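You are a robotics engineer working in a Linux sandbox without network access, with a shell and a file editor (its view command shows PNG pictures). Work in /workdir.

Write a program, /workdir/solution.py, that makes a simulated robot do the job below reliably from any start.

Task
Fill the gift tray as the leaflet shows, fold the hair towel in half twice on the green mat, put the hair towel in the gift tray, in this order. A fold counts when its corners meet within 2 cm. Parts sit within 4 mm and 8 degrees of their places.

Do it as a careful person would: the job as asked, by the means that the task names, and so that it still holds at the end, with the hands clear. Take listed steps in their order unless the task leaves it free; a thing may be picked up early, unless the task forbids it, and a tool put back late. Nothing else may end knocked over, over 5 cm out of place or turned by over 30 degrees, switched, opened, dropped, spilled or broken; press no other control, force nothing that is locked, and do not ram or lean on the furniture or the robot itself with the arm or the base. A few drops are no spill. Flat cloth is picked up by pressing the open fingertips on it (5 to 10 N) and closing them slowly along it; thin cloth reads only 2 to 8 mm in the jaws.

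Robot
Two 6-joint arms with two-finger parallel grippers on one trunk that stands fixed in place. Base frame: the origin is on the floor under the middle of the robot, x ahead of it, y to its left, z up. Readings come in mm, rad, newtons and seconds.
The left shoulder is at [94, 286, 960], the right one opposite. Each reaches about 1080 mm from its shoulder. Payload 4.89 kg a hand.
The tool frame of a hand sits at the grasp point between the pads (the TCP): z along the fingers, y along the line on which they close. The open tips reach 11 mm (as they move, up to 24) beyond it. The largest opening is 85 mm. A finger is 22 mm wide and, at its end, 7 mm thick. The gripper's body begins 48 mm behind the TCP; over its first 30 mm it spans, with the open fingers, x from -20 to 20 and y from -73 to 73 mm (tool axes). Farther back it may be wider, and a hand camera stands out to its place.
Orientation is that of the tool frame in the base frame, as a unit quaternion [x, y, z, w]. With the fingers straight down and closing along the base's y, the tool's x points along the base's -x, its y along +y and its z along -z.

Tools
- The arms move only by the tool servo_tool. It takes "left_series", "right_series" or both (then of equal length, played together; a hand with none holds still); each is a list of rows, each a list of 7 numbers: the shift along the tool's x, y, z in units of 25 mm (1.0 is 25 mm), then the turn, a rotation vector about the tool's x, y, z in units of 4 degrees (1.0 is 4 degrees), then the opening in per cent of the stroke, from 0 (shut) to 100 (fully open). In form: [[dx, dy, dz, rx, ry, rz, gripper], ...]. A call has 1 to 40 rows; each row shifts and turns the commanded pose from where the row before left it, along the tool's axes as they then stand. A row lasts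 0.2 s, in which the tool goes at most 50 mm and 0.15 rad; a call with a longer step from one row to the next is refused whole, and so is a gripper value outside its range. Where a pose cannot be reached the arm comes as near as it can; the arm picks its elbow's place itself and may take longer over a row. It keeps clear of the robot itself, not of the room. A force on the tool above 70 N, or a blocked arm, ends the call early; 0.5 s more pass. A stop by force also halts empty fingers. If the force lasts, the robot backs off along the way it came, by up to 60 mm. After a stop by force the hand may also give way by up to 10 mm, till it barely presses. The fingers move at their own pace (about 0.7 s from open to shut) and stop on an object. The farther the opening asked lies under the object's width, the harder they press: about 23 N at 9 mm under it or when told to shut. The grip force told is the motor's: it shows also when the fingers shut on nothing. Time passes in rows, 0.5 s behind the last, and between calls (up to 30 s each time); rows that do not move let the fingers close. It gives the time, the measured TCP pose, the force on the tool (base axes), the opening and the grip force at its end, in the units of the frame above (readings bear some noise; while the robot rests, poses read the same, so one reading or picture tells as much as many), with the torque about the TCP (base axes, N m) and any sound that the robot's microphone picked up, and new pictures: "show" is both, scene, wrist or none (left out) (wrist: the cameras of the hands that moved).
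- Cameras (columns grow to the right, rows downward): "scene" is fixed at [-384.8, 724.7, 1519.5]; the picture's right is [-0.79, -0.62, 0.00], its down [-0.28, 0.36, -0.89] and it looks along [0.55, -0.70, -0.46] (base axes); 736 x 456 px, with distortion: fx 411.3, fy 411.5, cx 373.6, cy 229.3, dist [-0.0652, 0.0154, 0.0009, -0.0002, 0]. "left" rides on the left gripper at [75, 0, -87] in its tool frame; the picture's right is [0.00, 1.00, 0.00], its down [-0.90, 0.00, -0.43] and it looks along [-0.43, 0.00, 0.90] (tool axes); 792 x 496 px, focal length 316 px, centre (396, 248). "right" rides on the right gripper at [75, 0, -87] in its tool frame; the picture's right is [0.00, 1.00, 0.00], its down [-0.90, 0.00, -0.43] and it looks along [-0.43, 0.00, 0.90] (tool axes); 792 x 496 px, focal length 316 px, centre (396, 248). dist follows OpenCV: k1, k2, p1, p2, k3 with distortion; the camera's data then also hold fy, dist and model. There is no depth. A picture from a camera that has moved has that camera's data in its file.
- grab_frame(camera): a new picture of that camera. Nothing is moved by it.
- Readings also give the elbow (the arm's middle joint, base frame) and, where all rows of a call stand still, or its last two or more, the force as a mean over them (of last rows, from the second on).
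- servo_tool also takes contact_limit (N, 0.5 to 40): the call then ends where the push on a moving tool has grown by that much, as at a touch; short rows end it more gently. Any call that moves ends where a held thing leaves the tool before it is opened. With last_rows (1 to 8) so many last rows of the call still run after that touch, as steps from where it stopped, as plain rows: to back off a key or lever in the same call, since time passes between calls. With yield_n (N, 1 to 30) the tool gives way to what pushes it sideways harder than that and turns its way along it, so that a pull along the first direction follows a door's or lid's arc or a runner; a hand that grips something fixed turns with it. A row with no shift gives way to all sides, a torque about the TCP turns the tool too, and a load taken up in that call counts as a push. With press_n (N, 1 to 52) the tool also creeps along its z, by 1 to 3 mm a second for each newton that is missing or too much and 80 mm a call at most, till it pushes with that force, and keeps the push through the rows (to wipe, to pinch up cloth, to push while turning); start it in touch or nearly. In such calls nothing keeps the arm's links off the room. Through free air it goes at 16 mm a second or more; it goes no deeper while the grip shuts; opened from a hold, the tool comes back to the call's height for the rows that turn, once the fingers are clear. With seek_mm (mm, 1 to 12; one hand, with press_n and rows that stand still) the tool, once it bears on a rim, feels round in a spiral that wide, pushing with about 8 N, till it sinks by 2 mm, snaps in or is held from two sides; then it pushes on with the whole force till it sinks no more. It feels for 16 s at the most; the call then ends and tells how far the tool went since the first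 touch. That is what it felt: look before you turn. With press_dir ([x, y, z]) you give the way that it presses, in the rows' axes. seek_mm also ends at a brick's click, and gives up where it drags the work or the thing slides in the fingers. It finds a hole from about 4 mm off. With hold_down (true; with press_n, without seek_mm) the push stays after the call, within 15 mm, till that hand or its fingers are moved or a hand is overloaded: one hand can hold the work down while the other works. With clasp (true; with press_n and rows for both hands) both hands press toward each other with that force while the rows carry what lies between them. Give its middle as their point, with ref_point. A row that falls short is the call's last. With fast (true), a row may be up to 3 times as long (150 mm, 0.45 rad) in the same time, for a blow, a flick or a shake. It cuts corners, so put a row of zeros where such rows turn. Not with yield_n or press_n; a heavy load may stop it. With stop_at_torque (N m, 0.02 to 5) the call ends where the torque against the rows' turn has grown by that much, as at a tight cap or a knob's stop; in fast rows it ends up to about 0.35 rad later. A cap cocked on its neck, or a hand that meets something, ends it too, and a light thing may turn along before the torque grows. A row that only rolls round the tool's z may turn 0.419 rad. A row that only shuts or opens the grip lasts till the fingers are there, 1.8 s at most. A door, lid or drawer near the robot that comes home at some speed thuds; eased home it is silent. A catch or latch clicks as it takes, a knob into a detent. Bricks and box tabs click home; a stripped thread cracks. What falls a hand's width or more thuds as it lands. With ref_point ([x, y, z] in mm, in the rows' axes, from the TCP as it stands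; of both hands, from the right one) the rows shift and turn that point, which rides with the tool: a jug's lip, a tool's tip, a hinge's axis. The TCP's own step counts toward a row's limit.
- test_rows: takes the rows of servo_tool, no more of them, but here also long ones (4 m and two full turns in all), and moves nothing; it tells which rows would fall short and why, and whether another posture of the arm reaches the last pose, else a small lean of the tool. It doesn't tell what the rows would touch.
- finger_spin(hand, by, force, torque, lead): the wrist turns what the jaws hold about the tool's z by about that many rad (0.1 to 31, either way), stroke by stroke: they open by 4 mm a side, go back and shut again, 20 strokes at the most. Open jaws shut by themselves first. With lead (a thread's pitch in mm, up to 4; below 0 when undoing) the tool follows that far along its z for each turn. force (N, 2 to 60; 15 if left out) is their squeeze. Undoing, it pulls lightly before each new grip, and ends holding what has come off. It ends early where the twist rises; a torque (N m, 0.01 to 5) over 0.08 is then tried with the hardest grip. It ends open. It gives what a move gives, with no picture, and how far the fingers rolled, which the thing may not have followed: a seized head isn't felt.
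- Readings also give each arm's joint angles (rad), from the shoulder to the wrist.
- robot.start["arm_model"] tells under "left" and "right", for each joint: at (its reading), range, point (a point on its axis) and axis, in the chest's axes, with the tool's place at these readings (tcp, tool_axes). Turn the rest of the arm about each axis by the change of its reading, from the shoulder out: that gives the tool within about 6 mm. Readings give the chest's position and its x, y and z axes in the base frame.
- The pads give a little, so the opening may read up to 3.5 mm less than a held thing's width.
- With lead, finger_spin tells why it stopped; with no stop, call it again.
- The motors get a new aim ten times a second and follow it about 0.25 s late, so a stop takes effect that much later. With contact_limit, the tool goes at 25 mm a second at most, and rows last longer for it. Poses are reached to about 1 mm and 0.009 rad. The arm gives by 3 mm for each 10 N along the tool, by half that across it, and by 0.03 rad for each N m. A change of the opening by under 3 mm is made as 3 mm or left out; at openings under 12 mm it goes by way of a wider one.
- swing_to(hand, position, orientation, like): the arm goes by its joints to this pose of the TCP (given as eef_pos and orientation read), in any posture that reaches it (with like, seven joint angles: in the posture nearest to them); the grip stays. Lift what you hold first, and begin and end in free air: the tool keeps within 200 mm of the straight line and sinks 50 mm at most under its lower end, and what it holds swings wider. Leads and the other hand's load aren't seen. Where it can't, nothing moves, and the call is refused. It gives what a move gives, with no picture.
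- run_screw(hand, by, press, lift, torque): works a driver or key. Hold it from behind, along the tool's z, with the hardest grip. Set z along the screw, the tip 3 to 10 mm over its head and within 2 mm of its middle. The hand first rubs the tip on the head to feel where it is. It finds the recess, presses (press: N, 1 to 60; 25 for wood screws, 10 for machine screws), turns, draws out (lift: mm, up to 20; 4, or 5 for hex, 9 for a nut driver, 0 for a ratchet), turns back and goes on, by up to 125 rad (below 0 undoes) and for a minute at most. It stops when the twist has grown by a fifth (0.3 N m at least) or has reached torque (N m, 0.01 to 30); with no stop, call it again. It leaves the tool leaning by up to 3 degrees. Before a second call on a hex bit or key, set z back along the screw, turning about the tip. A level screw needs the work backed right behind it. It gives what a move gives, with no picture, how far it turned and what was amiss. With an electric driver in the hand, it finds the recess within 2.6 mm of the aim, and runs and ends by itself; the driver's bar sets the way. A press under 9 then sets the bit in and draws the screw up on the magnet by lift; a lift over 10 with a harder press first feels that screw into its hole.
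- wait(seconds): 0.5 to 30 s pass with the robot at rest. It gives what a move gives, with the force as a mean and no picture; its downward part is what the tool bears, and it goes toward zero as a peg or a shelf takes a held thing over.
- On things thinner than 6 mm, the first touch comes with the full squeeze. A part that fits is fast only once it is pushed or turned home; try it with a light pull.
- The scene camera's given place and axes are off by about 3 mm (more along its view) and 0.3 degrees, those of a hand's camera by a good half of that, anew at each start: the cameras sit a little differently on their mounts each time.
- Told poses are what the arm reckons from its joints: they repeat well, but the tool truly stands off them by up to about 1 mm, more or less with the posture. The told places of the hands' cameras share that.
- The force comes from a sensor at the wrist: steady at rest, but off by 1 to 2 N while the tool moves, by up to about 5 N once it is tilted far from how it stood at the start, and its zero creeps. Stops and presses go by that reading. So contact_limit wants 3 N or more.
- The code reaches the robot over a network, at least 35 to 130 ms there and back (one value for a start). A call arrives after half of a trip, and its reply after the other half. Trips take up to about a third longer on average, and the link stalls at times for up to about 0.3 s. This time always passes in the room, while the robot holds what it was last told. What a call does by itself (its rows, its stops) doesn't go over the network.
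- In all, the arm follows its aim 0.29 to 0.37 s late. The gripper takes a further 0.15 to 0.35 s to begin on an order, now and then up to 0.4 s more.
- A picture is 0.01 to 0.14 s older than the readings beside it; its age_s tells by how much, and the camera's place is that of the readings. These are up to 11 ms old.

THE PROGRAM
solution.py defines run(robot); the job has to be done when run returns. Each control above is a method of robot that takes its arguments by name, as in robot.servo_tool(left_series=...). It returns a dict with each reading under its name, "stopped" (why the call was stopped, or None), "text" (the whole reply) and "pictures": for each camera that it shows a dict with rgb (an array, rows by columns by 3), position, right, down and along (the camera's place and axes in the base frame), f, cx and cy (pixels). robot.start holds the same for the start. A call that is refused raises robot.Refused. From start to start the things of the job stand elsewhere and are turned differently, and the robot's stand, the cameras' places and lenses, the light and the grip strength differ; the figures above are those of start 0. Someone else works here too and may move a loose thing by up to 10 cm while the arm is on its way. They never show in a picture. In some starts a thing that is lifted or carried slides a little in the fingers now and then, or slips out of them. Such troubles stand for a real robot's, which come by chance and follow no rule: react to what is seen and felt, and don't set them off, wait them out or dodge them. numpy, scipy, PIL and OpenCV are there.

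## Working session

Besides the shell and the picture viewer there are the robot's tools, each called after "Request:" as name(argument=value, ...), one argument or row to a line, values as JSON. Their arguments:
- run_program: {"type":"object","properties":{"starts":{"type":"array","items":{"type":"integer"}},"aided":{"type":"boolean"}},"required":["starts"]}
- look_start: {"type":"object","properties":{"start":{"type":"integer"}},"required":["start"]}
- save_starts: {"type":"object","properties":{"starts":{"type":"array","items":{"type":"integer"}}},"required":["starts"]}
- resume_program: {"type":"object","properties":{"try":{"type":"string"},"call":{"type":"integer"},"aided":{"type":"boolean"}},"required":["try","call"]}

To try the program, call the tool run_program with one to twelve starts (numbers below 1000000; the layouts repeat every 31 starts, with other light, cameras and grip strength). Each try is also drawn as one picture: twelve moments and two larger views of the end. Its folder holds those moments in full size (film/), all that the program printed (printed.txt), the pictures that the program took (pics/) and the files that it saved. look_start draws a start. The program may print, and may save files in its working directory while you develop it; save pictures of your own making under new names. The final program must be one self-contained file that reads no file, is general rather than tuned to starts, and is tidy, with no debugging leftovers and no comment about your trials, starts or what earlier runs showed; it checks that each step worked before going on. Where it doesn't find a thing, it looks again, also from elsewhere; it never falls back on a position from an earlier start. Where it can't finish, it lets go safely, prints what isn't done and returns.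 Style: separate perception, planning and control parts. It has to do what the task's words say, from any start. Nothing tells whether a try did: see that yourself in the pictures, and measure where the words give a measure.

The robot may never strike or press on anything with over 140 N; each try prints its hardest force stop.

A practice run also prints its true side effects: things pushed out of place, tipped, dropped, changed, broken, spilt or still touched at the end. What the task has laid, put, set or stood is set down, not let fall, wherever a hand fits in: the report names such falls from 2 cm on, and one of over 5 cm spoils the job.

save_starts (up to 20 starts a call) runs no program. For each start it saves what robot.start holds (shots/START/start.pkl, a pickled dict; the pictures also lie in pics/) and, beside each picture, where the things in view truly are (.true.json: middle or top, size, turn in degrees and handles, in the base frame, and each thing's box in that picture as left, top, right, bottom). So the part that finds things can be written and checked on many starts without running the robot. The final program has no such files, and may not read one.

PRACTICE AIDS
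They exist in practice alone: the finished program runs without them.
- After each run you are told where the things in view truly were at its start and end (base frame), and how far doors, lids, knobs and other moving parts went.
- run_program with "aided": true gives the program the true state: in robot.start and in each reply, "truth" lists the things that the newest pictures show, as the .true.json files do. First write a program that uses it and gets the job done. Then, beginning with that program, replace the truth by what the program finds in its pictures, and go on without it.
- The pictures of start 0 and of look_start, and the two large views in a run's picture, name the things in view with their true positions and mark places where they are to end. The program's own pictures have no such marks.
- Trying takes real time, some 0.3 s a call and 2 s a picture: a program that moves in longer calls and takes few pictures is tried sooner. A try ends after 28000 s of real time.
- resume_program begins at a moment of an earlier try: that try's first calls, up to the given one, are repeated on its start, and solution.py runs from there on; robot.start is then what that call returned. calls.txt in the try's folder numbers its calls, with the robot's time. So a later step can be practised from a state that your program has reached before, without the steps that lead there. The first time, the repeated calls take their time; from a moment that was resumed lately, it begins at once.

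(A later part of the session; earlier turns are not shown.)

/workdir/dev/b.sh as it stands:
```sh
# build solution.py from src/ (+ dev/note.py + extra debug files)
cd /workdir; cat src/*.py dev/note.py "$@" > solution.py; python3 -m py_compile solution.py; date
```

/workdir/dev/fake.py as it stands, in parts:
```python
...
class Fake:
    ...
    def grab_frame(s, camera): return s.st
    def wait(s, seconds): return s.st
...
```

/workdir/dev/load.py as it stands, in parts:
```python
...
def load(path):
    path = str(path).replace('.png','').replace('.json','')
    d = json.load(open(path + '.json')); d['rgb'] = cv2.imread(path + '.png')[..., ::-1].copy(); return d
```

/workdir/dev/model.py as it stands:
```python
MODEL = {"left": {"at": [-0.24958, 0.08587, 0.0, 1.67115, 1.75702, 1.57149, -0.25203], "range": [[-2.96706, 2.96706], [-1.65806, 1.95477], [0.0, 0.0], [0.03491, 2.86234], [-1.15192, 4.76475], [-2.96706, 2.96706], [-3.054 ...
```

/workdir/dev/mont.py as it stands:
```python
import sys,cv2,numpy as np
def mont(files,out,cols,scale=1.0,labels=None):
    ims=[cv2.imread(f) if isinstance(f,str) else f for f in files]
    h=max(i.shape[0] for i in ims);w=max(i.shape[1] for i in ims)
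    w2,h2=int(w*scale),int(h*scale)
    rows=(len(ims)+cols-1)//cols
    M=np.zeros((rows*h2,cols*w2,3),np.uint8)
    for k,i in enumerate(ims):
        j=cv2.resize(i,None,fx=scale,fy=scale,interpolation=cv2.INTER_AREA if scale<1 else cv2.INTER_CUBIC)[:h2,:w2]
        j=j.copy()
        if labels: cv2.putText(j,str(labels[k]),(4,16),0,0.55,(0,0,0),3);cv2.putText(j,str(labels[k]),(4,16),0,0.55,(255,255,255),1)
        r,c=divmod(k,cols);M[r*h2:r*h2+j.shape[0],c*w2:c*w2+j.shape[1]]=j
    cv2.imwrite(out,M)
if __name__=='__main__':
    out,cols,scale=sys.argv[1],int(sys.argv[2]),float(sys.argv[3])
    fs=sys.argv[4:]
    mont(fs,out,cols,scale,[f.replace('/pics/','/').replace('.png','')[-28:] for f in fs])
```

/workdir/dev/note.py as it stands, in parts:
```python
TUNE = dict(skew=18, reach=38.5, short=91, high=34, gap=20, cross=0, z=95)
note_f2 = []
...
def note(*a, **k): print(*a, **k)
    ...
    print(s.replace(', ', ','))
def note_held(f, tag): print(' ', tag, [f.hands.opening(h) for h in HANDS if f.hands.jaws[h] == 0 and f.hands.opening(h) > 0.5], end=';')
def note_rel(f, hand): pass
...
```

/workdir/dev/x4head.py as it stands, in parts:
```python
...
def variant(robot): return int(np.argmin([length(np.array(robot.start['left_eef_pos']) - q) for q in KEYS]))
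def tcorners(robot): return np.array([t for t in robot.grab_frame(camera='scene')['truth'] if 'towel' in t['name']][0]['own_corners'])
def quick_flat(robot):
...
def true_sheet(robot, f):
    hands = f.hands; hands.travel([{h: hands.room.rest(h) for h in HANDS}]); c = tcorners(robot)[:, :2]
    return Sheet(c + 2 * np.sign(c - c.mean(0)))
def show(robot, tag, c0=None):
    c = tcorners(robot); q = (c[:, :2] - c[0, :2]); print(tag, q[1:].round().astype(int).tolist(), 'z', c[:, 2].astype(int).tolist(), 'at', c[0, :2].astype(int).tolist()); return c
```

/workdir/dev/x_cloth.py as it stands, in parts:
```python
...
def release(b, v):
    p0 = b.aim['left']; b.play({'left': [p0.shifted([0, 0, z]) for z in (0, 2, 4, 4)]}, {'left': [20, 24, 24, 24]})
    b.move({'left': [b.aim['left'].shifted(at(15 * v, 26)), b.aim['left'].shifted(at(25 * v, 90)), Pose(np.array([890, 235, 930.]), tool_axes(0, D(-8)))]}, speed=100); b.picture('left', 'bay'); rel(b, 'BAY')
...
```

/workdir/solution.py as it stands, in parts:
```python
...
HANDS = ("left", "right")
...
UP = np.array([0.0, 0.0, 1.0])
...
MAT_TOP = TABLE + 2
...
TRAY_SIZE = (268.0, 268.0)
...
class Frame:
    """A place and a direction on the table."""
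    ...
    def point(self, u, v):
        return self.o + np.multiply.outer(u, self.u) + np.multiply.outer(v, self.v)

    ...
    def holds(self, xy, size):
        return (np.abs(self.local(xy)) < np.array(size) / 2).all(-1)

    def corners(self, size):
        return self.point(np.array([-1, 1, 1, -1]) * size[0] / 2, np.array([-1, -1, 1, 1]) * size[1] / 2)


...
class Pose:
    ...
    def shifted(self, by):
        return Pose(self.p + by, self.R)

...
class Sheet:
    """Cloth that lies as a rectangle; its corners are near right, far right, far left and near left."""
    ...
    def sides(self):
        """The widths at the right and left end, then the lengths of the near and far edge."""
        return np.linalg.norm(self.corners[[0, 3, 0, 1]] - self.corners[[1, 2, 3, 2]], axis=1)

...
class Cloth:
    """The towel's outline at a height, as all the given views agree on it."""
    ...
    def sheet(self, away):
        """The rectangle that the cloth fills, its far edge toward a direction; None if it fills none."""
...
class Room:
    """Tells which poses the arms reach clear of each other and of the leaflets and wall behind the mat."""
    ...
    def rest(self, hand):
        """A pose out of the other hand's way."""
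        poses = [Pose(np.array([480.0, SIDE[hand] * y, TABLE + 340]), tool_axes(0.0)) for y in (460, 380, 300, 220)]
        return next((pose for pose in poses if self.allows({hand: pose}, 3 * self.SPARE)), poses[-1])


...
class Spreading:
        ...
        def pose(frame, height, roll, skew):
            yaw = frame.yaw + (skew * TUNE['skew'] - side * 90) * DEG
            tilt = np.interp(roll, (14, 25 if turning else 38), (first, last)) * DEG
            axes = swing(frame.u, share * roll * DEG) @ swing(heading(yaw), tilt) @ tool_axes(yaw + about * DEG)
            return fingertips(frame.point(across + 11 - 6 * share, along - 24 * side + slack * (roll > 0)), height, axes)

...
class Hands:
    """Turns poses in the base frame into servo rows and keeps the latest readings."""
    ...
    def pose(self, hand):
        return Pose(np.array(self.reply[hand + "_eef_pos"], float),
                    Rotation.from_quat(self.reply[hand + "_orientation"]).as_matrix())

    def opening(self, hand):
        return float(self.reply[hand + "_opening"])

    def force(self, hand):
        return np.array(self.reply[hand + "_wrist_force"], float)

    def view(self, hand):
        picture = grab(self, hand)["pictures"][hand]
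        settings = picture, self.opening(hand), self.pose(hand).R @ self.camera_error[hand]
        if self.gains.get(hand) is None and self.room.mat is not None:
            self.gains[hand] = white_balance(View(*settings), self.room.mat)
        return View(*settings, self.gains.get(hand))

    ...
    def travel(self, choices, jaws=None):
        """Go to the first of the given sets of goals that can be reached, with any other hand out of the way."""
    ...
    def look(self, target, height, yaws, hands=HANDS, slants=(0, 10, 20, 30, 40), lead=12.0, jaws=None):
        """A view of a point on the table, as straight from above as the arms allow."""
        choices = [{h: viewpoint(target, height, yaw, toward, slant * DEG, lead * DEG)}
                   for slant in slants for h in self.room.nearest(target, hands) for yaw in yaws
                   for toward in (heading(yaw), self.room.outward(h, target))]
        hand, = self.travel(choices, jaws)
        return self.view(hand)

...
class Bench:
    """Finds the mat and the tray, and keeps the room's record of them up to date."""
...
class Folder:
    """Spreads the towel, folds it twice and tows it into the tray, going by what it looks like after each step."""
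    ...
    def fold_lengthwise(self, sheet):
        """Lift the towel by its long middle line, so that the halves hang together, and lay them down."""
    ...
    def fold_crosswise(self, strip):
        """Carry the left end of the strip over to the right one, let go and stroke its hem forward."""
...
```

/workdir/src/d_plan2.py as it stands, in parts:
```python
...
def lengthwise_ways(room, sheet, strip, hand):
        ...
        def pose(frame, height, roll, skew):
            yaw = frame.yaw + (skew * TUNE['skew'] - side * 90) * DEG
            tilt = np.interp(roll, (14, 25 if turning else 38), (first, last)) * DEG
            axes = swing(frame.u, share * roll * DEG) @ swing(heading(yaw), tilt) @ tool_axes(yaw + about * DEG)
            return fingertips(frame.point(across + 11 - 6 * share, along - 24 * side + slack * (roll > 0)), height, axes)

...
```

View /workdir/view/a.png

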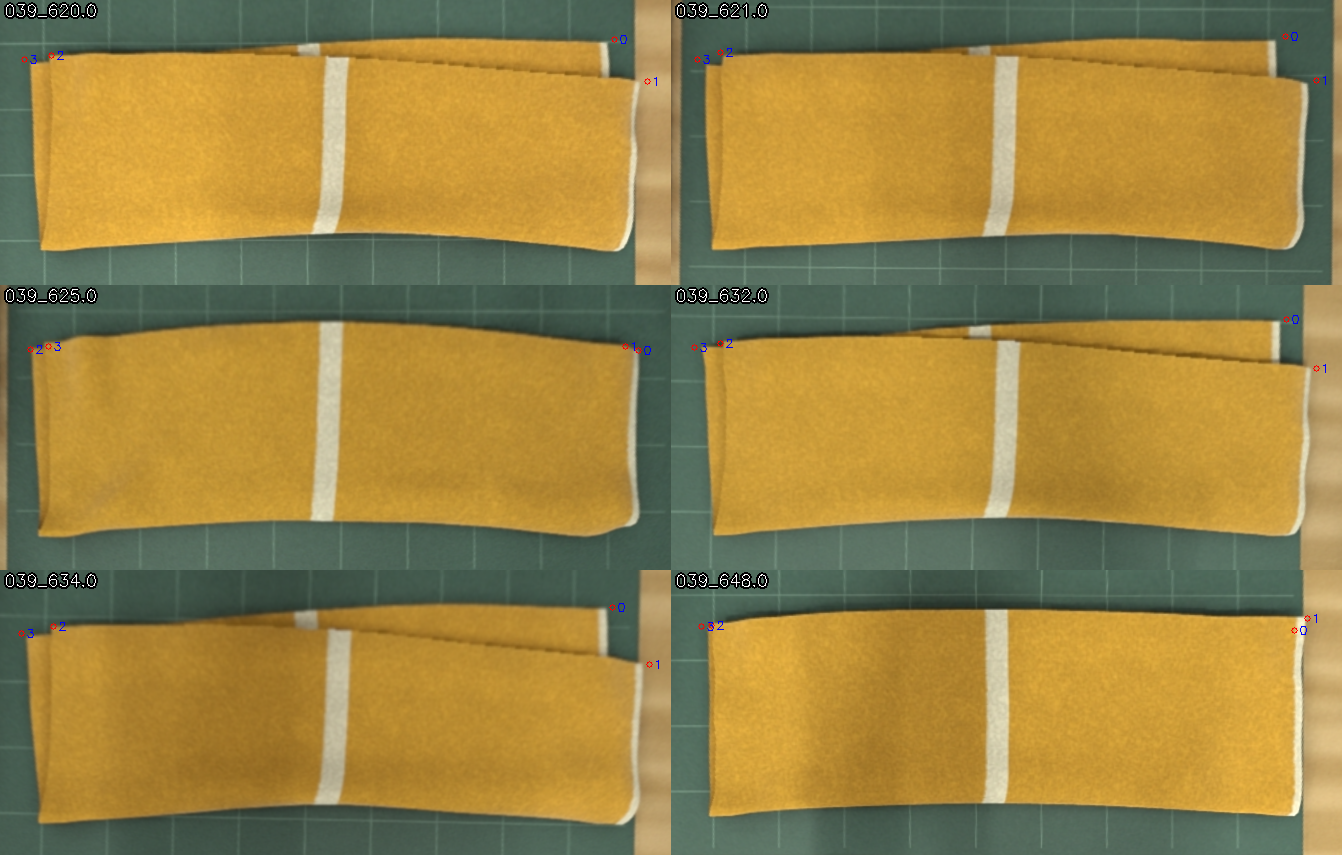

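```bash
cd /workdir && sed -n 88,106p runs/039_start620/calls.txt | cut -c1-260; cat dev/x4head.py dev/x4.py dev/bv.sh; cat dev/dry.py
```

```text
88 249.8 s servo_tool
89 249.9 s grab_frame
90 252.9 s servo_tool
91 252.9 s grab_frame
92 256.6 s servo_tool
93 257.8 s servo_tool
94 259.0 s servo_tool
95 262.6 s servo_tool
96 266.4 s servo_tool
97 270.7 s servo_tool
98 272.9 s servo_tool
99 276.1 s servo_tool
100 277.9 s servo_tool
101 281.0 s servo_tool
102 281.0 s grab_frame
KEYS = __KEYS__
def variant(robot): return int(np.argmin([length(np.array(robot.start['left_eef_pos']) - q) for q in KEYS]))
def tcorners(robot): return np.array([t for t in robot.grab_frame(camera='scene')['truth'] if 'towel' in t['name']][0]['own_corners'])
def quick_flat(robot):
    hands = Hands(robot, Room(robot.start)); room = hands.room; room.mat = Frame(np.array([775., -155]), 0.); room.tray = room.mat.moved(55, 390)
    f = Folder(hands, Bench(hands)); f.bench.look_at_tray = lambda *a: None
    c = np.array([t for t in robot.start['truth'] if 'towel' in t['name']][0]['own_corners'])
    G = {'left': Pose(at(c[2][:2] + [-14, -4], 770), tool_axes(-30 * DEG, 22 * DEG)), 'right': Pose(at(c[1][:2] + [-12, 12], 770), tool_axes(10 * DEG, 5 * DEG))}
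    f.take(G, 18, (38, 47))
    def go(pts, v): hands.move({h: [Pose(np.array([x, -155 + SIDE[h] * w, z]), tool_axes(-SIDE[h] * 45 * DEG, 20 * DEG)) for x, z, w in pts] for h in HANDS}, v, eased=True)
    hands.move({h: [g.raised(850)] for h, g in G.items()}); go([(740, 1070, 150), (560, 1030, 188)], 150); go([(640, 1003, 188), (700, 965, 188), (885, 790, 188), (905, 775, 188)], 130)
    hands.set_jaws(dict.fromkeys(HANDS, 30), rest=1); hands.move({h: [hands.aim[h].shifted([-20, 0, 90])] for h in HANDS}, 150)
    return f
def true_sheet(robot, f):
    hands = f.hands; hands.travel([{h: hands.room.rest(h) for h in HANDS}]); c = tcorners(robot)[:, :2]
    return Sheet(c + 2 * np.sign(c - c.mean(0)))
def show(robot, tag, c0=None):
    c = tcorners(robot); q = (c[:, :2] - c[0, :2]); print(tag, q[1:].round().astype(int).tolist(), 'z', c[:, 2].astype(int).tolist(), 'at', c[0, :2].astype(int).tolist()); return c
def run(robot):
    k = variant(robot); f = quick_flat(robot); hands = f.hands
    f.fold_lengthwise(true_sheet(robot, f)); hands.travel([{h: hands.room.rest(h) for h in HANDS}]); c = tcorners(robot)
    print('V', k, 'f1', (c[1] - c[0])[:2], (c[2] - c[3])[:2])
    mode, roll, tipz, sz = [('old', 45, 29, 29), ('clean', 45, 29, 29), ('clean', 20, 36, 29), ('clean', 0, 38, 29), ('clean', -20, 38, 29), ('clean', 0, 38, 32),
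        ('clean', 45, 29, 32), ('clean', -20, 38, 32), ('push', 0, 38, 29), ('push', 0, 32, 29), ('push', -20, 36, 29), ('push', 20, 34, 29)][k]
    left, right = np.maximum(c[2], c[3])[:2] + 2, np.array([max(c[0, 0], c[1, 0]), min(c[0, 1], c[1, 1])]) + [2, -2]
    F = Frame(left, bearing(left - right) - np.pi / 2); h = 'right'; axes = tool_axes(F.yaw)
    grip = Pose(at(F.point(-34, -38.5), TABLE + 32), axes); f.take({h: grip}, 14, [GRASP], -F.v); r0 = hands.opening(h)
    R = swing(F.v, roll * DEG) @ axes; end = Pose(at(right - 34 * F.u + 72 * F.v, TABLE + tipz) - FINGER_TIP * R[:, 2], R)
    hands.move({h: [grip.toward(end, (1 - np.cos(a)) / 2).shifted(130 * np.sin(a) * UP) for a in np.linspace(0, np.pi, 13)[1:]]}, 130, eased=True)
    print(mode, roll, tipz, sz, 'read', r0, hands.opening(h), 'F', hands.force(h)[2])
    if mode == 'old':
        hands.play({h: [end.shifted(r * UP) for r in (0, 3, 6, 6)]}, {h: [20, 30, 30, 30]}); hands.move({h: [end.shifted(at(-40 * F.v, r)) for r in (14, 50)]}, 100)
    if mode == 'clean':
        hands.play({h: [end.shifted(r * UP) for r in (0, 4, 8, 8 + abs(roll) / 6, 8 + abs(roll) / 6)]}, {h: [20, 34, 44, 44, 44]}); hands.move({h: [hands.aim[h].shifted(-25 * R[:, 2] + 25 * UP)]}, 100)
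    if mode == 'push':
        hands.play({h: [end.shifted(-x * at(F.v, 0)) for x in (0, 5, 12, 18, 20)]}, {h: [20, 34, 46, 50, 50]}); hands.move({h: [hands.aim[h].shifted(at(-75 * F.v, 0)), hands.aim[h].shifted(at(-85 * F.v, 40))]}, 80)
    hands.set_jaws({h: hands.jaws[h]}, rest=1); hands.view(h); show(robot, ' rel')
    S = tool_axes(F.yaw + np.pi / 2); mid = right - 70 * F.u
    a, b = (Pose(at(mid + s * F.v, TABLE + sz + 19), S) for s in (135, -5))
    hands.travel([{h: a.shifted(30 * UP)}], {h: 56}); hands.view(h); hands.move({h: [a]}, 80); hands.move({h: [b]}, 80, eased=True); print(' F', hands.force(h), end=''); hands.move({h: [b.shifted(60 * UP)]})
    show(robot, ' swept'); hands.look(mid + 100 * F.v, 260, [0.], [h], jaws={h: 0})
# build with variant keys (starts 0,31,...,341)
cd /workdir; bash dev/b.sh dev/x4head.py "$@"; python3 - <<'P'
import pickle
K=[pickle.load(open(f'shots/{31*k}/start.pkl','rb'))['left_eef_pos'] for k in range(12)]
s=open('solution.py').read().replace('__KEYS__',repr(K)); open('solution.py','w').write(s)
P
"""towel steps on a fake robot, ideal shapes, all layouts"""
import sys,time,os; sys.path.insert(0,'dev')
from fake import Fake; from truth import things
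exec(open('solution.py').read())
Fake.grab_frame=lambda s,camera: {**s.st,'pictures':s.start['pictures']}
Hands.view=lambda s,h:None; view_shift=lambda *a:None; Bench.look_at_tray=lambda s,*a:None
HOLD=set()
Hands.pinch=lambda s,h,l:(s.set_jaws({h:0}),True)[1]
Hands.feel=lambda s,h,g,l,speed=25: s.move({h:[g.shifted(5*UP)]})
log=[]; note_held=lambda f,t:log.append(t); note=lambda *a,**k:log.append(''.join(map(str,a)).replace(' ',''))
tl=lambda R:round(np.degrees(np.arccos(min(1,-R[2,2]))))
note_open=lambda f,b:log.append(f'o{b[0].sense:+.0f}'+'/'.join(f'{tl(x.grip.R)},{tl(x.axes)}' for x in b))
_look=Hands.look
def look(s,*a,**k):
    _look(s,*a,**k); h=(k.get('hands') or a[3])[0]; log.append(f"L{h[0]}{np.degrees(np.arccos(min(1,-s.aim[h].R[2,2]))):.0f}")
Hands.look=look
WHY=[]
_al=Room.allows
def why(s,poses,spare):
    for h,p in poses.items():
        if s.body(h,p,spare) is None:
            tag=f"{h[0]}{p.p.round().astype(int).tolist()}"; m,s.mat=s.mat,None; b=s.body(h,p,spare); s.mat=m
            if b is not None:
                e=s.RADII[:,None]-s.clearance(b); return f'{tag} obstacle seg{e.max(1).argmax()} by {e.max():.0f}'
            r=s.arms[h].solve(p)
            return tag+(' reach' if r is None or r[0][2]<.17+.04*spare else ' cam' if (p.p+p.R@[75,0,-95])[2]<TABLE+54 else f' joint/knuckle{r[0].round(1)}')
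    B=[s.body(h,p,spare) for h,p in poses.items()]; g=np.linalg.norm(B[0][:,None,:,None]-B[1][None,:,None,:],axis=-1).min((2,3))-s.RADII[:,None]-s.RADII
    return f'gap{"".join(h[0] for h in poses)}{[int(x) for x in np.unravel_index(g.argmin(),g.shape)]}{g.min():.0f} '+str([p.p.round().astype(int).tolist()+[tl(p.R),round(bearing(-p.R[:,0])/DEG)] for p in poses.values()])
def al(s,p,spare=0.):
    ok=_al(s,p,spare)
    if not ok and V: WHY.append(why(s,p,spare))
    return ok
Room.allows=al
class C:
    area=40000
    def __init__(s,c,m=None): s.c=c; s.m=m; s.centre=(c.min(0)+c.max(0))/2
    stripe_between=lambda s,a,b:0
    def tips(s): m=s.c.mean(0) if s.m is None else s.m; return [Corner(p,np.array([heading(bearing(m-p)+a) for a in(-.7,.7)]),1.5) for p in s.c]
class S2:
    area=100000
    def __init__(s,W,ks): s.t=[Sheet(W.corners((272,415))).corner(k) for k in ks]; s.centre=W.o
    stripe_between=lambda s,a,b:0
    def tips(s): return s.t
done=set(); V=os.environ.get('V')
def main(i):
    T=things(i); m=T.get('green mat') or dict(top=[855,175],yaw=0); M=Frame(np.array(m['top'][:2],float),m['yaw']*DEG+np.pi/2)
    r=Fake(i); hands=Hands(r,Room(r.start)); b=Bench(hands); hands.room.mat=M; hands.room.tray=M.moved(55,390); hands.room.filled=True; t=time.time(); WHY.clear()
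    f=Folder(hands,b); W=f.place; log.clear()
    full=(*M.o,M.yaw) not in done; done.add((*M.o,M.yaw))
    def see(xy): hands.look(xy,450,[bearing(f.away)],[f.watcher],slants=(10,17,24,32,40),lead=10)
    heap=np.array(T['hair towel']['own_corners'])[1:,:2]; St={}
    _slide=f.slide
    def slide(a,b): _slide(a,b); St['to']=b; St['by']=b.o-a.o
    f.slide=slide
    def again(fn,arg,nxt):
        St.clear(); fn(arg)
        if St: see(f.expected); arg=nxt(St.copy()); St.clear(); fn(arg); assert not St,'slid twice'
        return arg
    def folds():
        assert f.fold_lengthwise(Sheet(W.corners((272,415)))),'no f1'; F=Frame(f.expected,bearing(f.away)); see(F.o)
        WHY.clear(); assert f.fold_crosswise(Sheet(F.corners((140,420)))),'no f2'; see(f.expected)
        WHY.clear(); assert f.stow(Sheet(F.moved(0,-102).corners((140,215)))),'no stow'
    def back(h):
        pl=plan_opening(hands.room,W,corner_pairs(S2(W,(0,3)),W,[],[]))[0]; hands.travel([{x.hand:x.way(170)[0] for x in pl}],{h:0,other_hand(h):30})
        f.lay_back(); assert all(length(hands.aim[x].p-hands.room.rest(x).p)<5 for x in HANDS),'not at rest'
    steps=[lambda:see(M.o),lambda:again(f.open_out,C(heap),lambda s:C(heap+s['by']))]
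    if full: steps=[f.calibrate]+steps+[lambda:see(W.o),lambda:f.open_out(C(np.array([W.point(130,205),W.point(130,-205),W.point(-110,90),W.point(-110,-90)]))),lambda:see(W.o),
        lambda:f.open_out(S2(W,(0,3))),lambda:f.open_out(S2(W,(1,2))),folds,lambda:back('left'),lambda:back('right')]
    bad=False
    for k,s in enumerate(steps):
        WHY.clear()
        try: s()
        except (Setback,AssertionError,TypeError) as e: log.append(f'\n   <<{k} {str(e)[:14]}: {[w for w in WHY if '[480' not in w][:1]} .. {WHY[-1:]}>>'); bad=True
    if full or bad: print(i,M.o,round(M.yaw/DEG),M.local(W.o).round(),' '.join(x for x in log if x and x[:4] not in('open','half','f1') and x[0]!='L').replace("'",'').replace(', ',','),f'{time.time()-t:.0f}s',flush=True)
if __name__=='__main__':
    for i in map(int,sys.argv[1:]) if sys.argv[1:] else range(31): main(i)
```

```bash
cd /workdir
sed -n 60,82p runs/039_start620/calls.txt; head -3 runs/039_start620/calls.txt; cat dev/model.py | cut -c1-200; cat dev/x3.py | head -12; python3 - <<'E'
import pickle
L=pickle.load(open('/workdir/runs/039_start620/close.pkl','rb'))
print(L[0][3:8])
E
```

```text
60 172.1 s servo_tool
61 176.3 s servo_tool
62 178.0 s servo_tool
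63 179.6 s servo_tool
64 183.5 s servo_tool
65 183.5 s grab_frame
66 189.3 s servo_tool
67 191.0 s servo_tool
68 192.7 s servo_tool
69 197.8 s servo_tool
70 207.6 s servo_tool
71 211.7 s servo_tool
72 214.9 s servo_tool
73 216.4 s servo_tool
74 217.4 s servo_tool
75 218.8 s servo_tool
76 222.3 s servo_tool
77 222.3 s grab_frame
78 223.9 s servo_tool
79 223.9 s grab_frame
80 226.2 s servo_tool
81 227.9 s servo_tool
82 236.2 s servo_tool
1 1.5 s servo_tool
2 1.5 s grab_frame
3 1.6 s grab_frame
MODEL = {"left": {"at": [-0.24958, 0.08587, 0.0, 1.67115, 1.75702, 1.57149, -0.25203], "range": [[-2.96706, 2.96706], [-1.65806, 1.95477], [0.0, 0.0], [0.03491, 2.86234], [-1.15192, 4.76475], [-2.9670
def run(robot):
    global PINCH
    hands = Hands(robot, Room({**robot.start, 'arm_model': robot.start.get('arm_model', MODEL)}))
    tr = lambda h: np.array([t for t in robot.grab_frame(camera='scene')['truth'] if 'towel' in t['name']][0]['own_corners'])
    c = tr('left'); print(c.round())
    trials = [('left', 0.07, 0, 30, 7), ('right', 0.93, 0, 34, 7), ('left', 0.25, 0, 26, 7), ('right', 0.75, 0, 38, 7), ('right', 0.5, 0, 22, 7),
              ('left', 0.07, 75, 34, 4), ('right', 0.93, 75, 38, 4), ('left', 0.3, 75, 42, 3), ('right', 0.7, 75, 30, 10), ('right', 0.5, 75, 34, 7)]
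    for h, s, back, o, press in trials:
        PINCH = o
        xy = c[2, :2] + s * (c[1, :2] - c[2, :2]) + [-24 - back, 0]
        g = Pose(at(xy, 790), tool_axes(0.0))
        try:
({'left': array([0., 0., 0.]), 'right': array([-2.24973998,  0.25242791,  0.        ])}, {'right': array([1.14454396, 1.18047649, 1.1869979 ]), 'left': array([0.90472986, 0.88939627, 0.88002335])}, {'left': array([[-0.999966  , -0.00799583, -0.00201596],
       [-0.00800383,  0.99996   ,  0.00399192],
       [ 0.00198396,  0.00400792, -0.99999   ]]), 'right': array([[-9.99694047e-01, -5.99908214e-03,  2.39963286e-02],
       [-5.99908214e-03,  9.99982003e-01,  7.19889857e-05],
       [-2.39963286e-02, -7.19889857e-05, -9.99712044e-01]])}, {'o': array([ 777.5, -152.5]), 'yaw': np.float64(8.326672684688674e-17)}, {'o': array([837.5, 217.5]), 'yaw': np.float64(-0.026179938779915007)})
```

```bash
cd /workdir && cat > dev/x5.py <<'E'
def tc(robot): return np.array([t for t in robot.grab_frame(camera='scene')['truth'] if 'towel' in t['name']][0]['own_corners'])
def run(robot):
    st = {**robot.grab_frame(camera='right'), **robot.wait(seconds=0.5)}; st['arm_model'] = MODEL
    class R:
        start = st
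        def __getattr__(s, k): return getattr(robot, k)
    room = Room(st); hands = Hands(R(), room); room.mat = Frame(np.array([777.5, -152.5]), 0.); room.tray = Frame(np.array([837.5, 217.5]), -0.026)
    hands.camera_error['right'][:] = [-2.25, 0.25, 0]; hands.jaws = dict.fromkeys(HANDS, 0.0)
    f = Folder(hands, Bench(hands))
    cloth = Cloth([hands.view('right')], room.mat, MAT_TOP + 4, lambda xy: ~room.tray.holds(xy, np.add(TRAY_SIZE, 10))); sheet = cloth.sheet(f.away)
    print(sheet.corners.round().tolist())
    _play = hands.play
    def play(tracks, jaws=None, **o):
        t = hands.reply['time']; r = _play(tracks, jaws, **o); c = tc(robot)
        print(f"{hands.reply['time'] - t:.1f}s", list(o), [hands.opening(h) for h in HANDS], [hands.force(h).round().astype(int).tolist() for h in HANDS], hands.pose('right').p.round().tolist(),
              (c[1] - c[0]).round().astype(int).tolist(), (c[2] - c[3]).round().astype(int).tolist(), c[0].round().astype(int).tolist())
        if 'press_n' in o: print(hands.reply['text'][:300])
        robot.grab_frame(camera='right'); return r
    hands.play = play
    f.fold_lengthwise(sheet)
E
bash dev/b.sh dev/model.py dev/x5.py; python3 -c "
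import ast;ast.parse(open('/workdir/solution.py').read())"
```

```text
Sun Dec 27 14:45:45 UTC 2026
```

Request:
resume_program(
  try="039_start620",
  call=65,
  aided=true,
)

```text
start 620: the program ran to its end; ended at 225 s after 33 calls; force stops 1, the hardest at 70 N; side effects: none; picture: runs/040_start620/film.png
truly, at the start (base frame, mm): mini shampoo middle [654.0, 365.0, 782.0], turned 115.0 degrees; mini conditioner middle [629.0, 277.0, 782.0], turned 74.0 degrees; mini shower gel middle [655.0, 218.0, 782.0], turned -85.0 degrees; wrapped soap middle [635.0, 143.0, 760.0], turned 158.0 degrees; hair towel middle [795.0, -185.0, 762.0], its own corners [[793.0, -189.0, 746.0], [919.0, -281.0, 749.0], [865.0, -75.0, 745.0], [678.0, -76.0, 745.0]], 38% lying open; green mat top [775.0, -155.0, 742.0], turned -90.0 degrees; gift tray top [864.0, 235.0, 745.0], turned 180.0 degrees; gift tray middle [830.0, 235.0, 757.0], turned 180.0 degrees; red mailer left inner wall middle [733.0, -561.0, 741.0], turned to -0.0 degrees (shut 90.0, open 0.0)
truly, at the end (base frame, mm): mini shampoo middle [654.0, 365.0, 782.0], turned 115.0 degrees; mini conditioner middle [629.0, 277.0, 782.0], turned 74.0 degrees; mini shower gel middle [655.0, 218.0, 782.0], turned -85.0 degrees; wrapped soap middle [635.0, 143.0, 760.0], turned 158.0 degrees; hair towel middle [814.0, -177.0, 748.0], its own corners [[890.0, -369.0, 749.0], [859.0, -397.0, 745.0], [880.0, 19.0, 752.0], [873.0, 41.0, 745.0]], 53% lying open; green mat top [775.0, -155.0, 742.0], turned -90.0 degrees; gift tray top [864.0, 235.0, 745.0], turned 180.0 degrees; red mailer left inner wall middle [733.0, -561.0, 741.0], turned to -0.0 degrees (shut 90.0, open 0.0);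 gift tray middle [830.0, 235.0, 757.0], turned 180.0 degrees; red mailer left outer wall middle [733.0, -620.0, 741.0], turned to -0.0 degrees (shut 90.0, open 0.0); red mailer left front ear middle [656.0, -628.0, 741.0], turned to -0.0 degrees (shut 90.0, open 0.0); red mailer middle [733.0, -735.0, 741.0], turned -90.0 degrees; red mailer back wall middle [811.0, -735.0, 741.0], turned to -0.0 degrees (shut 90.0, open 0.0); gift leaflet middle [1113.0, -10.0, 873.0], turned -89.0 degrees
truly, parts that move: red mailer left inner wall turns from 90 (shut) to 0 (open) degrees: -0 at the start, -0 to -0 on the way, -0 at the end; red mailer left wall top turns from 90 (shut) to 0 (open) degrees: -0 at the start, -0 to -0 on the way, -0 at the end; red mailer left outer wall turns from 90 (shut) to 0 (open) degrees: -0 at the start, -0 to -0 on the way, -0 at the end; red mailer left front ear turns from 90 (shut) to 0 (open) degrees: -0 at the start, -0 to -0 on the way, -0 at the end; red mailer left back ear turns from 90 (shut) to 0 (open) degrees: 0 at the start, 0 to 0 on the way, 0 at the end; red mailer left lid wing turns from 90 (shut) to 0 (open) degrees: 0 at the start, 0 to 0 on the way, 0 at the end; red mailer front wall turns from 90 (shut) to 0 (open) degrees: 0 at the start, 0 to 0 on the way, 0 at the end; red mailer lid turns from 90 (shut) to 0 (open) degrees: -0 at the start, -0 to -0 on the way, -0 at the end
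[[650.0, -354.0], [926.0, -350.0], [930.0, 52.0], [652.0, 62.0]]
 F1 (22,-26,0,(1.0,8,8,0),(1.0,8,8,0))6.1s [] [47.5, 47.2] [[1, 0, 0], [0, 1, 0]] [795.0, -331.0, 784.0] [275, 4, 1] [274, -9, 0] [649, -353, 745]
1.7s ['contact_limit'] [47.5, 47.2] [[0, 0, 2], [0, 0, 0]] [795.0, -331.0, 784.0] [275, 4, 1] [274, -9, 0] [649, -353, 745]
2.0s ['contact_limit'] [47.5, 47.5] [[0, 0, 1], [0, 0, 2]] [795.0, -331.0, 768.0] [275, 4, 1] [274, -9, 0] [649, -353, 745]
9.9s ['press_n', 'press_dir'] [5.0, 47.5] [[-1, 1, 6], [0, 0, 2]] [795.0, -331.0, 768.0] [275, -4, 1] [232, -4, 1] [649, -345, 745]
time: 204.3
left_eef_pos: [794.6, 35.1, 770.2]
left_orientation: [0.591, 0.803, -0.042, 0.055]
left_wrist_force: [-1.1, 0.6, 6.5]
left_mean force: [-0.33, 0.38, 7.25]
left_wrist_torque: [-0.02, 0.02, -0.01]
left_opening: 5.0
left_finger_force: 7.4
left_joint angles: [0.286, 0.986, 0.0, 1.098, 2.159,
8.4s ['press_n', 'press_dir'] [5.0, 6.1] [[-1, 1, 6], [0, 2, 7]] [795.0, -331.0, 771.0] [232, -10, 0] [233, -10, 0] [667, -347, 745]
time: 212.7
left_eef_pos: [794.6, 35.1, 770.3]
left_orientation: [0.591, 0.803, -0.042, 0.055]
left_wrist_force: [-0.9, 0.9, 6.3]
left_mean force: [-0.82, 0.66, 6.19]
left_wrist_torque: [-0.1, 0.01, -0.02]
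left_opening: 5.0
left_finger_force: 7.4
left_joint angles: [0.286, 0.986, 0.0, 1.098, 2.159, 
  f1 [5.0, 6.1];4.2s [] [4.7, 3.2] [[-1, -1, 0], [-1, 1, 0]] [908.0, -366.0, 911.0] [31, -27, 40] [21, -22, 3] [908, -368, 745]
3.4s [] [4.7, 3.2] [[-2, 1, 0], [-1, 1, 0]] [732.0, -365.0, 767.0] [-30, -27, -3] [6, -22, 7] [890, -369, 749]
1.5s [] [15.8, 15.8] [[-2, 2, 3], [-1, 0, 3]] [733.0, -365.0, 768.0] [-30, -27, -3] [6, -22, 8] [890, -369, 749]
1.2s [] [15.8, 16.6] [[-2, 2, 0], [-2, 0, -1]] [698.0, -372.0, 781.0] [-31, -28, -4] [7, -22, 7] [890, -369, 749]
1.5s [] [36.0, 36.4] [[-2, 2, 0], [-2, 0, 0]] [688.0, -373.0, 851.0] [-31, -28, -4] [7, -22, 7] [890, -369, 749]
```

```bash
cd /workdir && for k in 0 1 2 3 4 5 6 7 8 9 10 11; do cat runs/038_start$((31*k))/printed.txt | cut -c1-200 | sed 's/, /,/g'; done; rm -f view/a.png;  python3 dev/t_close.py -c 4 -s 0.9 2 '039_start62[035]' '039_start63[48]' '039_start64[048]'
```

```text
  f1 [4.0,7.6];V 0 f1 [ 7. -2.] [ 2. -6.]
old 45 29 29 read 10.4 8.4 F -0.4
 rel [[7,-2],[6,58],[-1,81]] z [745,751,777,775] at [837,-334]
 F [ 0.   0.  -0.5] swept [[6,-2],[3,-18],[2,-6]] z [745,751,750,768] at [837,-337]
  f1 [4.0,4.0];V 1 f1 [ 7. -4.] [ 3. -7.]
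clean 45 29 29 read 8.4 7.1 F 1.1
 rel [[5,-3],[5,-6],[5,11]] z [745,751,759,763] at [835,-350]
 F [-0.2  0.5 -0.4] swept [[6,-2],[7,-5],[4,10]] z [745,751,758,763] at [843,-369]
  f1 [5.7,4.1];V 2 f1 [ 6. -4.] [ 3. -5.]
clean 20 36 29 read 8.9 8.1 F 1.1
 rel [[6,-3],[12,52],[6,70]] z [745,750,777,772] at [835,-348]
 F [ 0.2  0.2 -0.3] swept [[6,-4],[8,-33],[7,-32]] z [745,750,745,755] at [837,-349]
  f1 [3.9,3.9];V 3 f1 [ 6. -7.] [ 5. -8.]
clean 0 38 29 read 8.4 8.1 F 1.3
 rel [[5,-7],[9,37],[2,55]] z [745,749,783,774] at [832,-350]
 F [ 0.2  0.7 -0.2] swept [[5,-7],[0,-25],[-1,-11]] z [745,749,753,761] at [832,-350]
  f1 [4.4,4.4];V 4 f1 [ 7. -5.] [ 3. -7.]
clean -20 38 29 read 9.7 8.4 F 0.5
 rel [[7,-5],[8,31],[-1,50]] z [745,750,775,776] at [834,-344]
 F [-0.5  0.5 -0.6] swept [[7,-5],[2,-46],[2,-33]] z [745,750,745,753] at [834,-344]
  f1 [4.0,4.8];V 5 f1 [ 8. -4.] [ 5. -8.]
clean 0 38 32 read 8.1 8.1 F 0.8
 rel [[8,-3],[-3,62],[-7,61]] z [745,751,791,768] at [834,-345]
 F [0.  0.1 0. ] swept [[8,-3],[-3,-35],[-2,-17]] z [745,751,745,757] at [834,-345]
  f1 [4.9,4.9];V 6 f1 [ 8. -2.] [ 5. -5.]
clean 45 29 32 read 8.5 7.6 F 5.4
 rel [[7,-3],[5,50],[-1,76]] z [745,750,783,774] at [838,-345]
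 F [-0.5  0.6 -0.1] swept [[7,-3],[0,-19],[-5,-10]] z [745,751,751,772] at [838,-345]
  f1 [4.4,4.4];V 7 f1 [ 4. -8.] [ 5. -9.]
clean -20 38 32 read 10.9 9.5 F 1.7
 rel [[4,-7],[4,67],[-3,61]] z [745,749,793,768] at [834,-350]
 F [0.3 0.4 0.7] swept [[4,-7],[3,-32],[3,-17]] z [745,749,745,758] at [834,-350]
  f1 [7.1,6.1];V 8 f1 [ 3. -7.] [  6. -10.]
push 0 38 29 read 9.2 8.8 F 0.8
 rel [[4,-7],[-3,-31],[-5,-19]] z [745,750,747,758] at [835,-341]
 F [-0.3  0.1 -0.4] swept [[4,-7],[-3,-31],[-5,-19]] z [745,750,747,758] at [835,-341]
  f1 [4.0,6.0];V 9 f1 [ 7. -3.] [ 2. -7.]
push 0 32 29 read 10.0 8.8 F 3.3
 rel [[6,-3],[3,-20],[2,-7]] z [745,751,753,761] at [831,-350]
 F [-0.2  0.3 -0.2] swept [[6,-3],[3,-20],[2,-7]] z [745,751,753,761] at [831,-350]
  f1 [3.9,3.9];V 10 f1 [ 5. -5.] [ 5. -8.]
push -20 36 29 read 8.1 7.5 F 0.4
 rel [[6,-5],[-2,-43],[-2,-32]] z [745,750,745,752] at [838,-337]
 F [0.5 0.1 0.4] swept [[6,-5],[-2,-43],[-2,-32]] z [745,750,745,752] at [838,-337]
  f1 [4.1,4.1];V 11 f1 [ 7. -3.] [ 2. -5.]
push 20 34 29 read 8.5 8.1 F 2.1
 rel [[6,-3],[6,46],[0,66]] z [745,750,780,777] at [839,-336]
 F [-0.2  0.   0.3] swept [[7,-2],[12,-25],[11,-26]] z [745,750,743,754] at [848,-380]
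```

View /workdir/view/a.png

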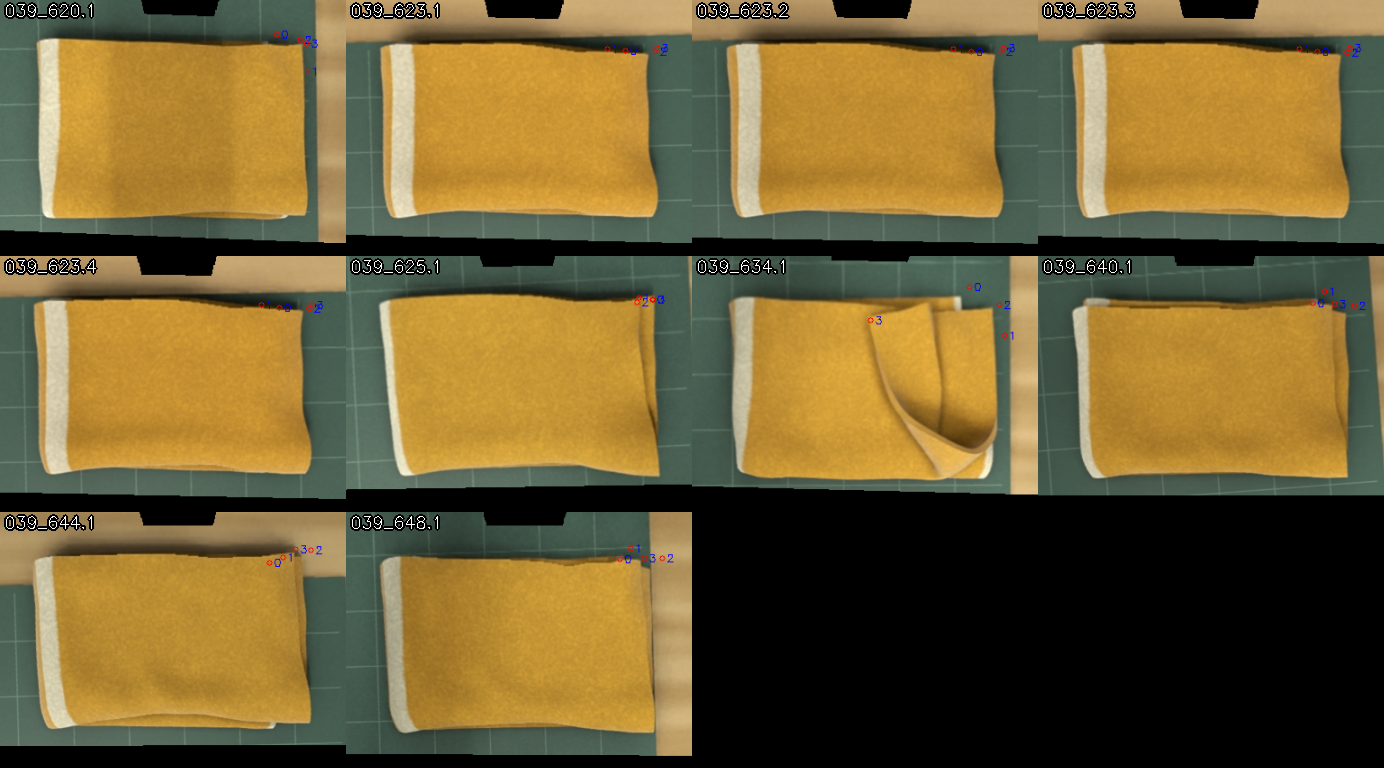

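```bash
cd /workdir
python3 - <<'E'
import re
p='/workdir/src/d_plan2.py'; s=open(p).read()
s=s.replace("frame.point(across + 11 - 6 * share, along - 24 * side + slack * (roll > 0))","frame.point(across + TUNE['across'][side > 0] + 6 * (1 - share), along - TUNE['inset'][side > 0] * side + slack * (roll > 0))")
s=s.replace("TUNE['across'][side > 0]","TUNE['across'][int(side > 0)]").replace("TUNE['inset'][side > 0]","TUNE['inset'][int(side > 0)]")
s=s.replace(".shifted(130 * np.sin(a) * UP)",".shifted(TUNE['arc'] * np.sin(a) * UP)")
open(p,'w').write(s)
p='/workdir/dev/note.py'; s=open(p).read()
s=s.replace("TUNE = dict(","TUNE = dict(across=(5, 5), inset=(24, 24), arc=130, ")
open(p,'w').write(s)
E
cat > dev/x4.py <<'E'
def true_strip(robot, f):
    f.hands.travel([{h: f.hands.room.rest(h) for h in HANDS}]); c = tcorners(robot)[:, :2]
    l, r = np.maximum(c[2], c[3]) + 2, np.array([max(c[0, 0], c[1, 0]), min(c[0, 1], c[1, 1])]) + [2, -2]
    return Sheet(np.array([r - [140, 0], r, l, l - [140, 0]])), c
def run(robot):
    k = variant(robot); f = quick_flat(robot); hands = f.hands
    A = [-4, -1, 2, 5, 8, 11]; I = [23, 31]
    TUNE.update(across=(A[k % 6], A[k % 6]), inset=(I[k // 6], I[k // 6]), arc=[90, 105, 120][k % 3], short=[72, 84][k // 3 % 2])
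    _move = hands.move; reads = []
    def move(*a, **o): _move(*a, **o); reads.append([hands.opening(h) for h in HANDS])
    hands.move = move
    sheet = true_sheet(robot, f); print('V', k, TUNE['across'][0], TUNE['inset'][0], sheet.sides.round(), end='')
    f.fold_lengthwise(sheet); strip, c = true_strip(robot, f)
    print(reads[0], 'R', (c[1] - c[0]).round(), 'L', (c[2] - c[3]).round())
    print(' arc', TUNE['arc'], 'short', TUNE['short'], end='')
    _play = hands.play
    def play(tracks, jaws=None, **o):
        if jaws and np.size(list(jaws.values())[0]) == 5: hands.view('right'); show(robot, ' held')
        return _play(tracks, jaws, **o)
    hands.play = play
    f.fold_crosswise(strip); show(robot, ' done'); hands.look(f.expected, 260, [0.], ['right'], jaws={'right': 0})
E
bash dev/bv.sh dev/x4.py; sed -i 's/^def note_held(f, tag)/def note_held(f, tag)/' dev/note.py; python3 -c "
import ast;ast.parse(open('/workdir/solution.py').read())"
```

```text
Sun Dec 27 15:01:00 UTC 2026
```

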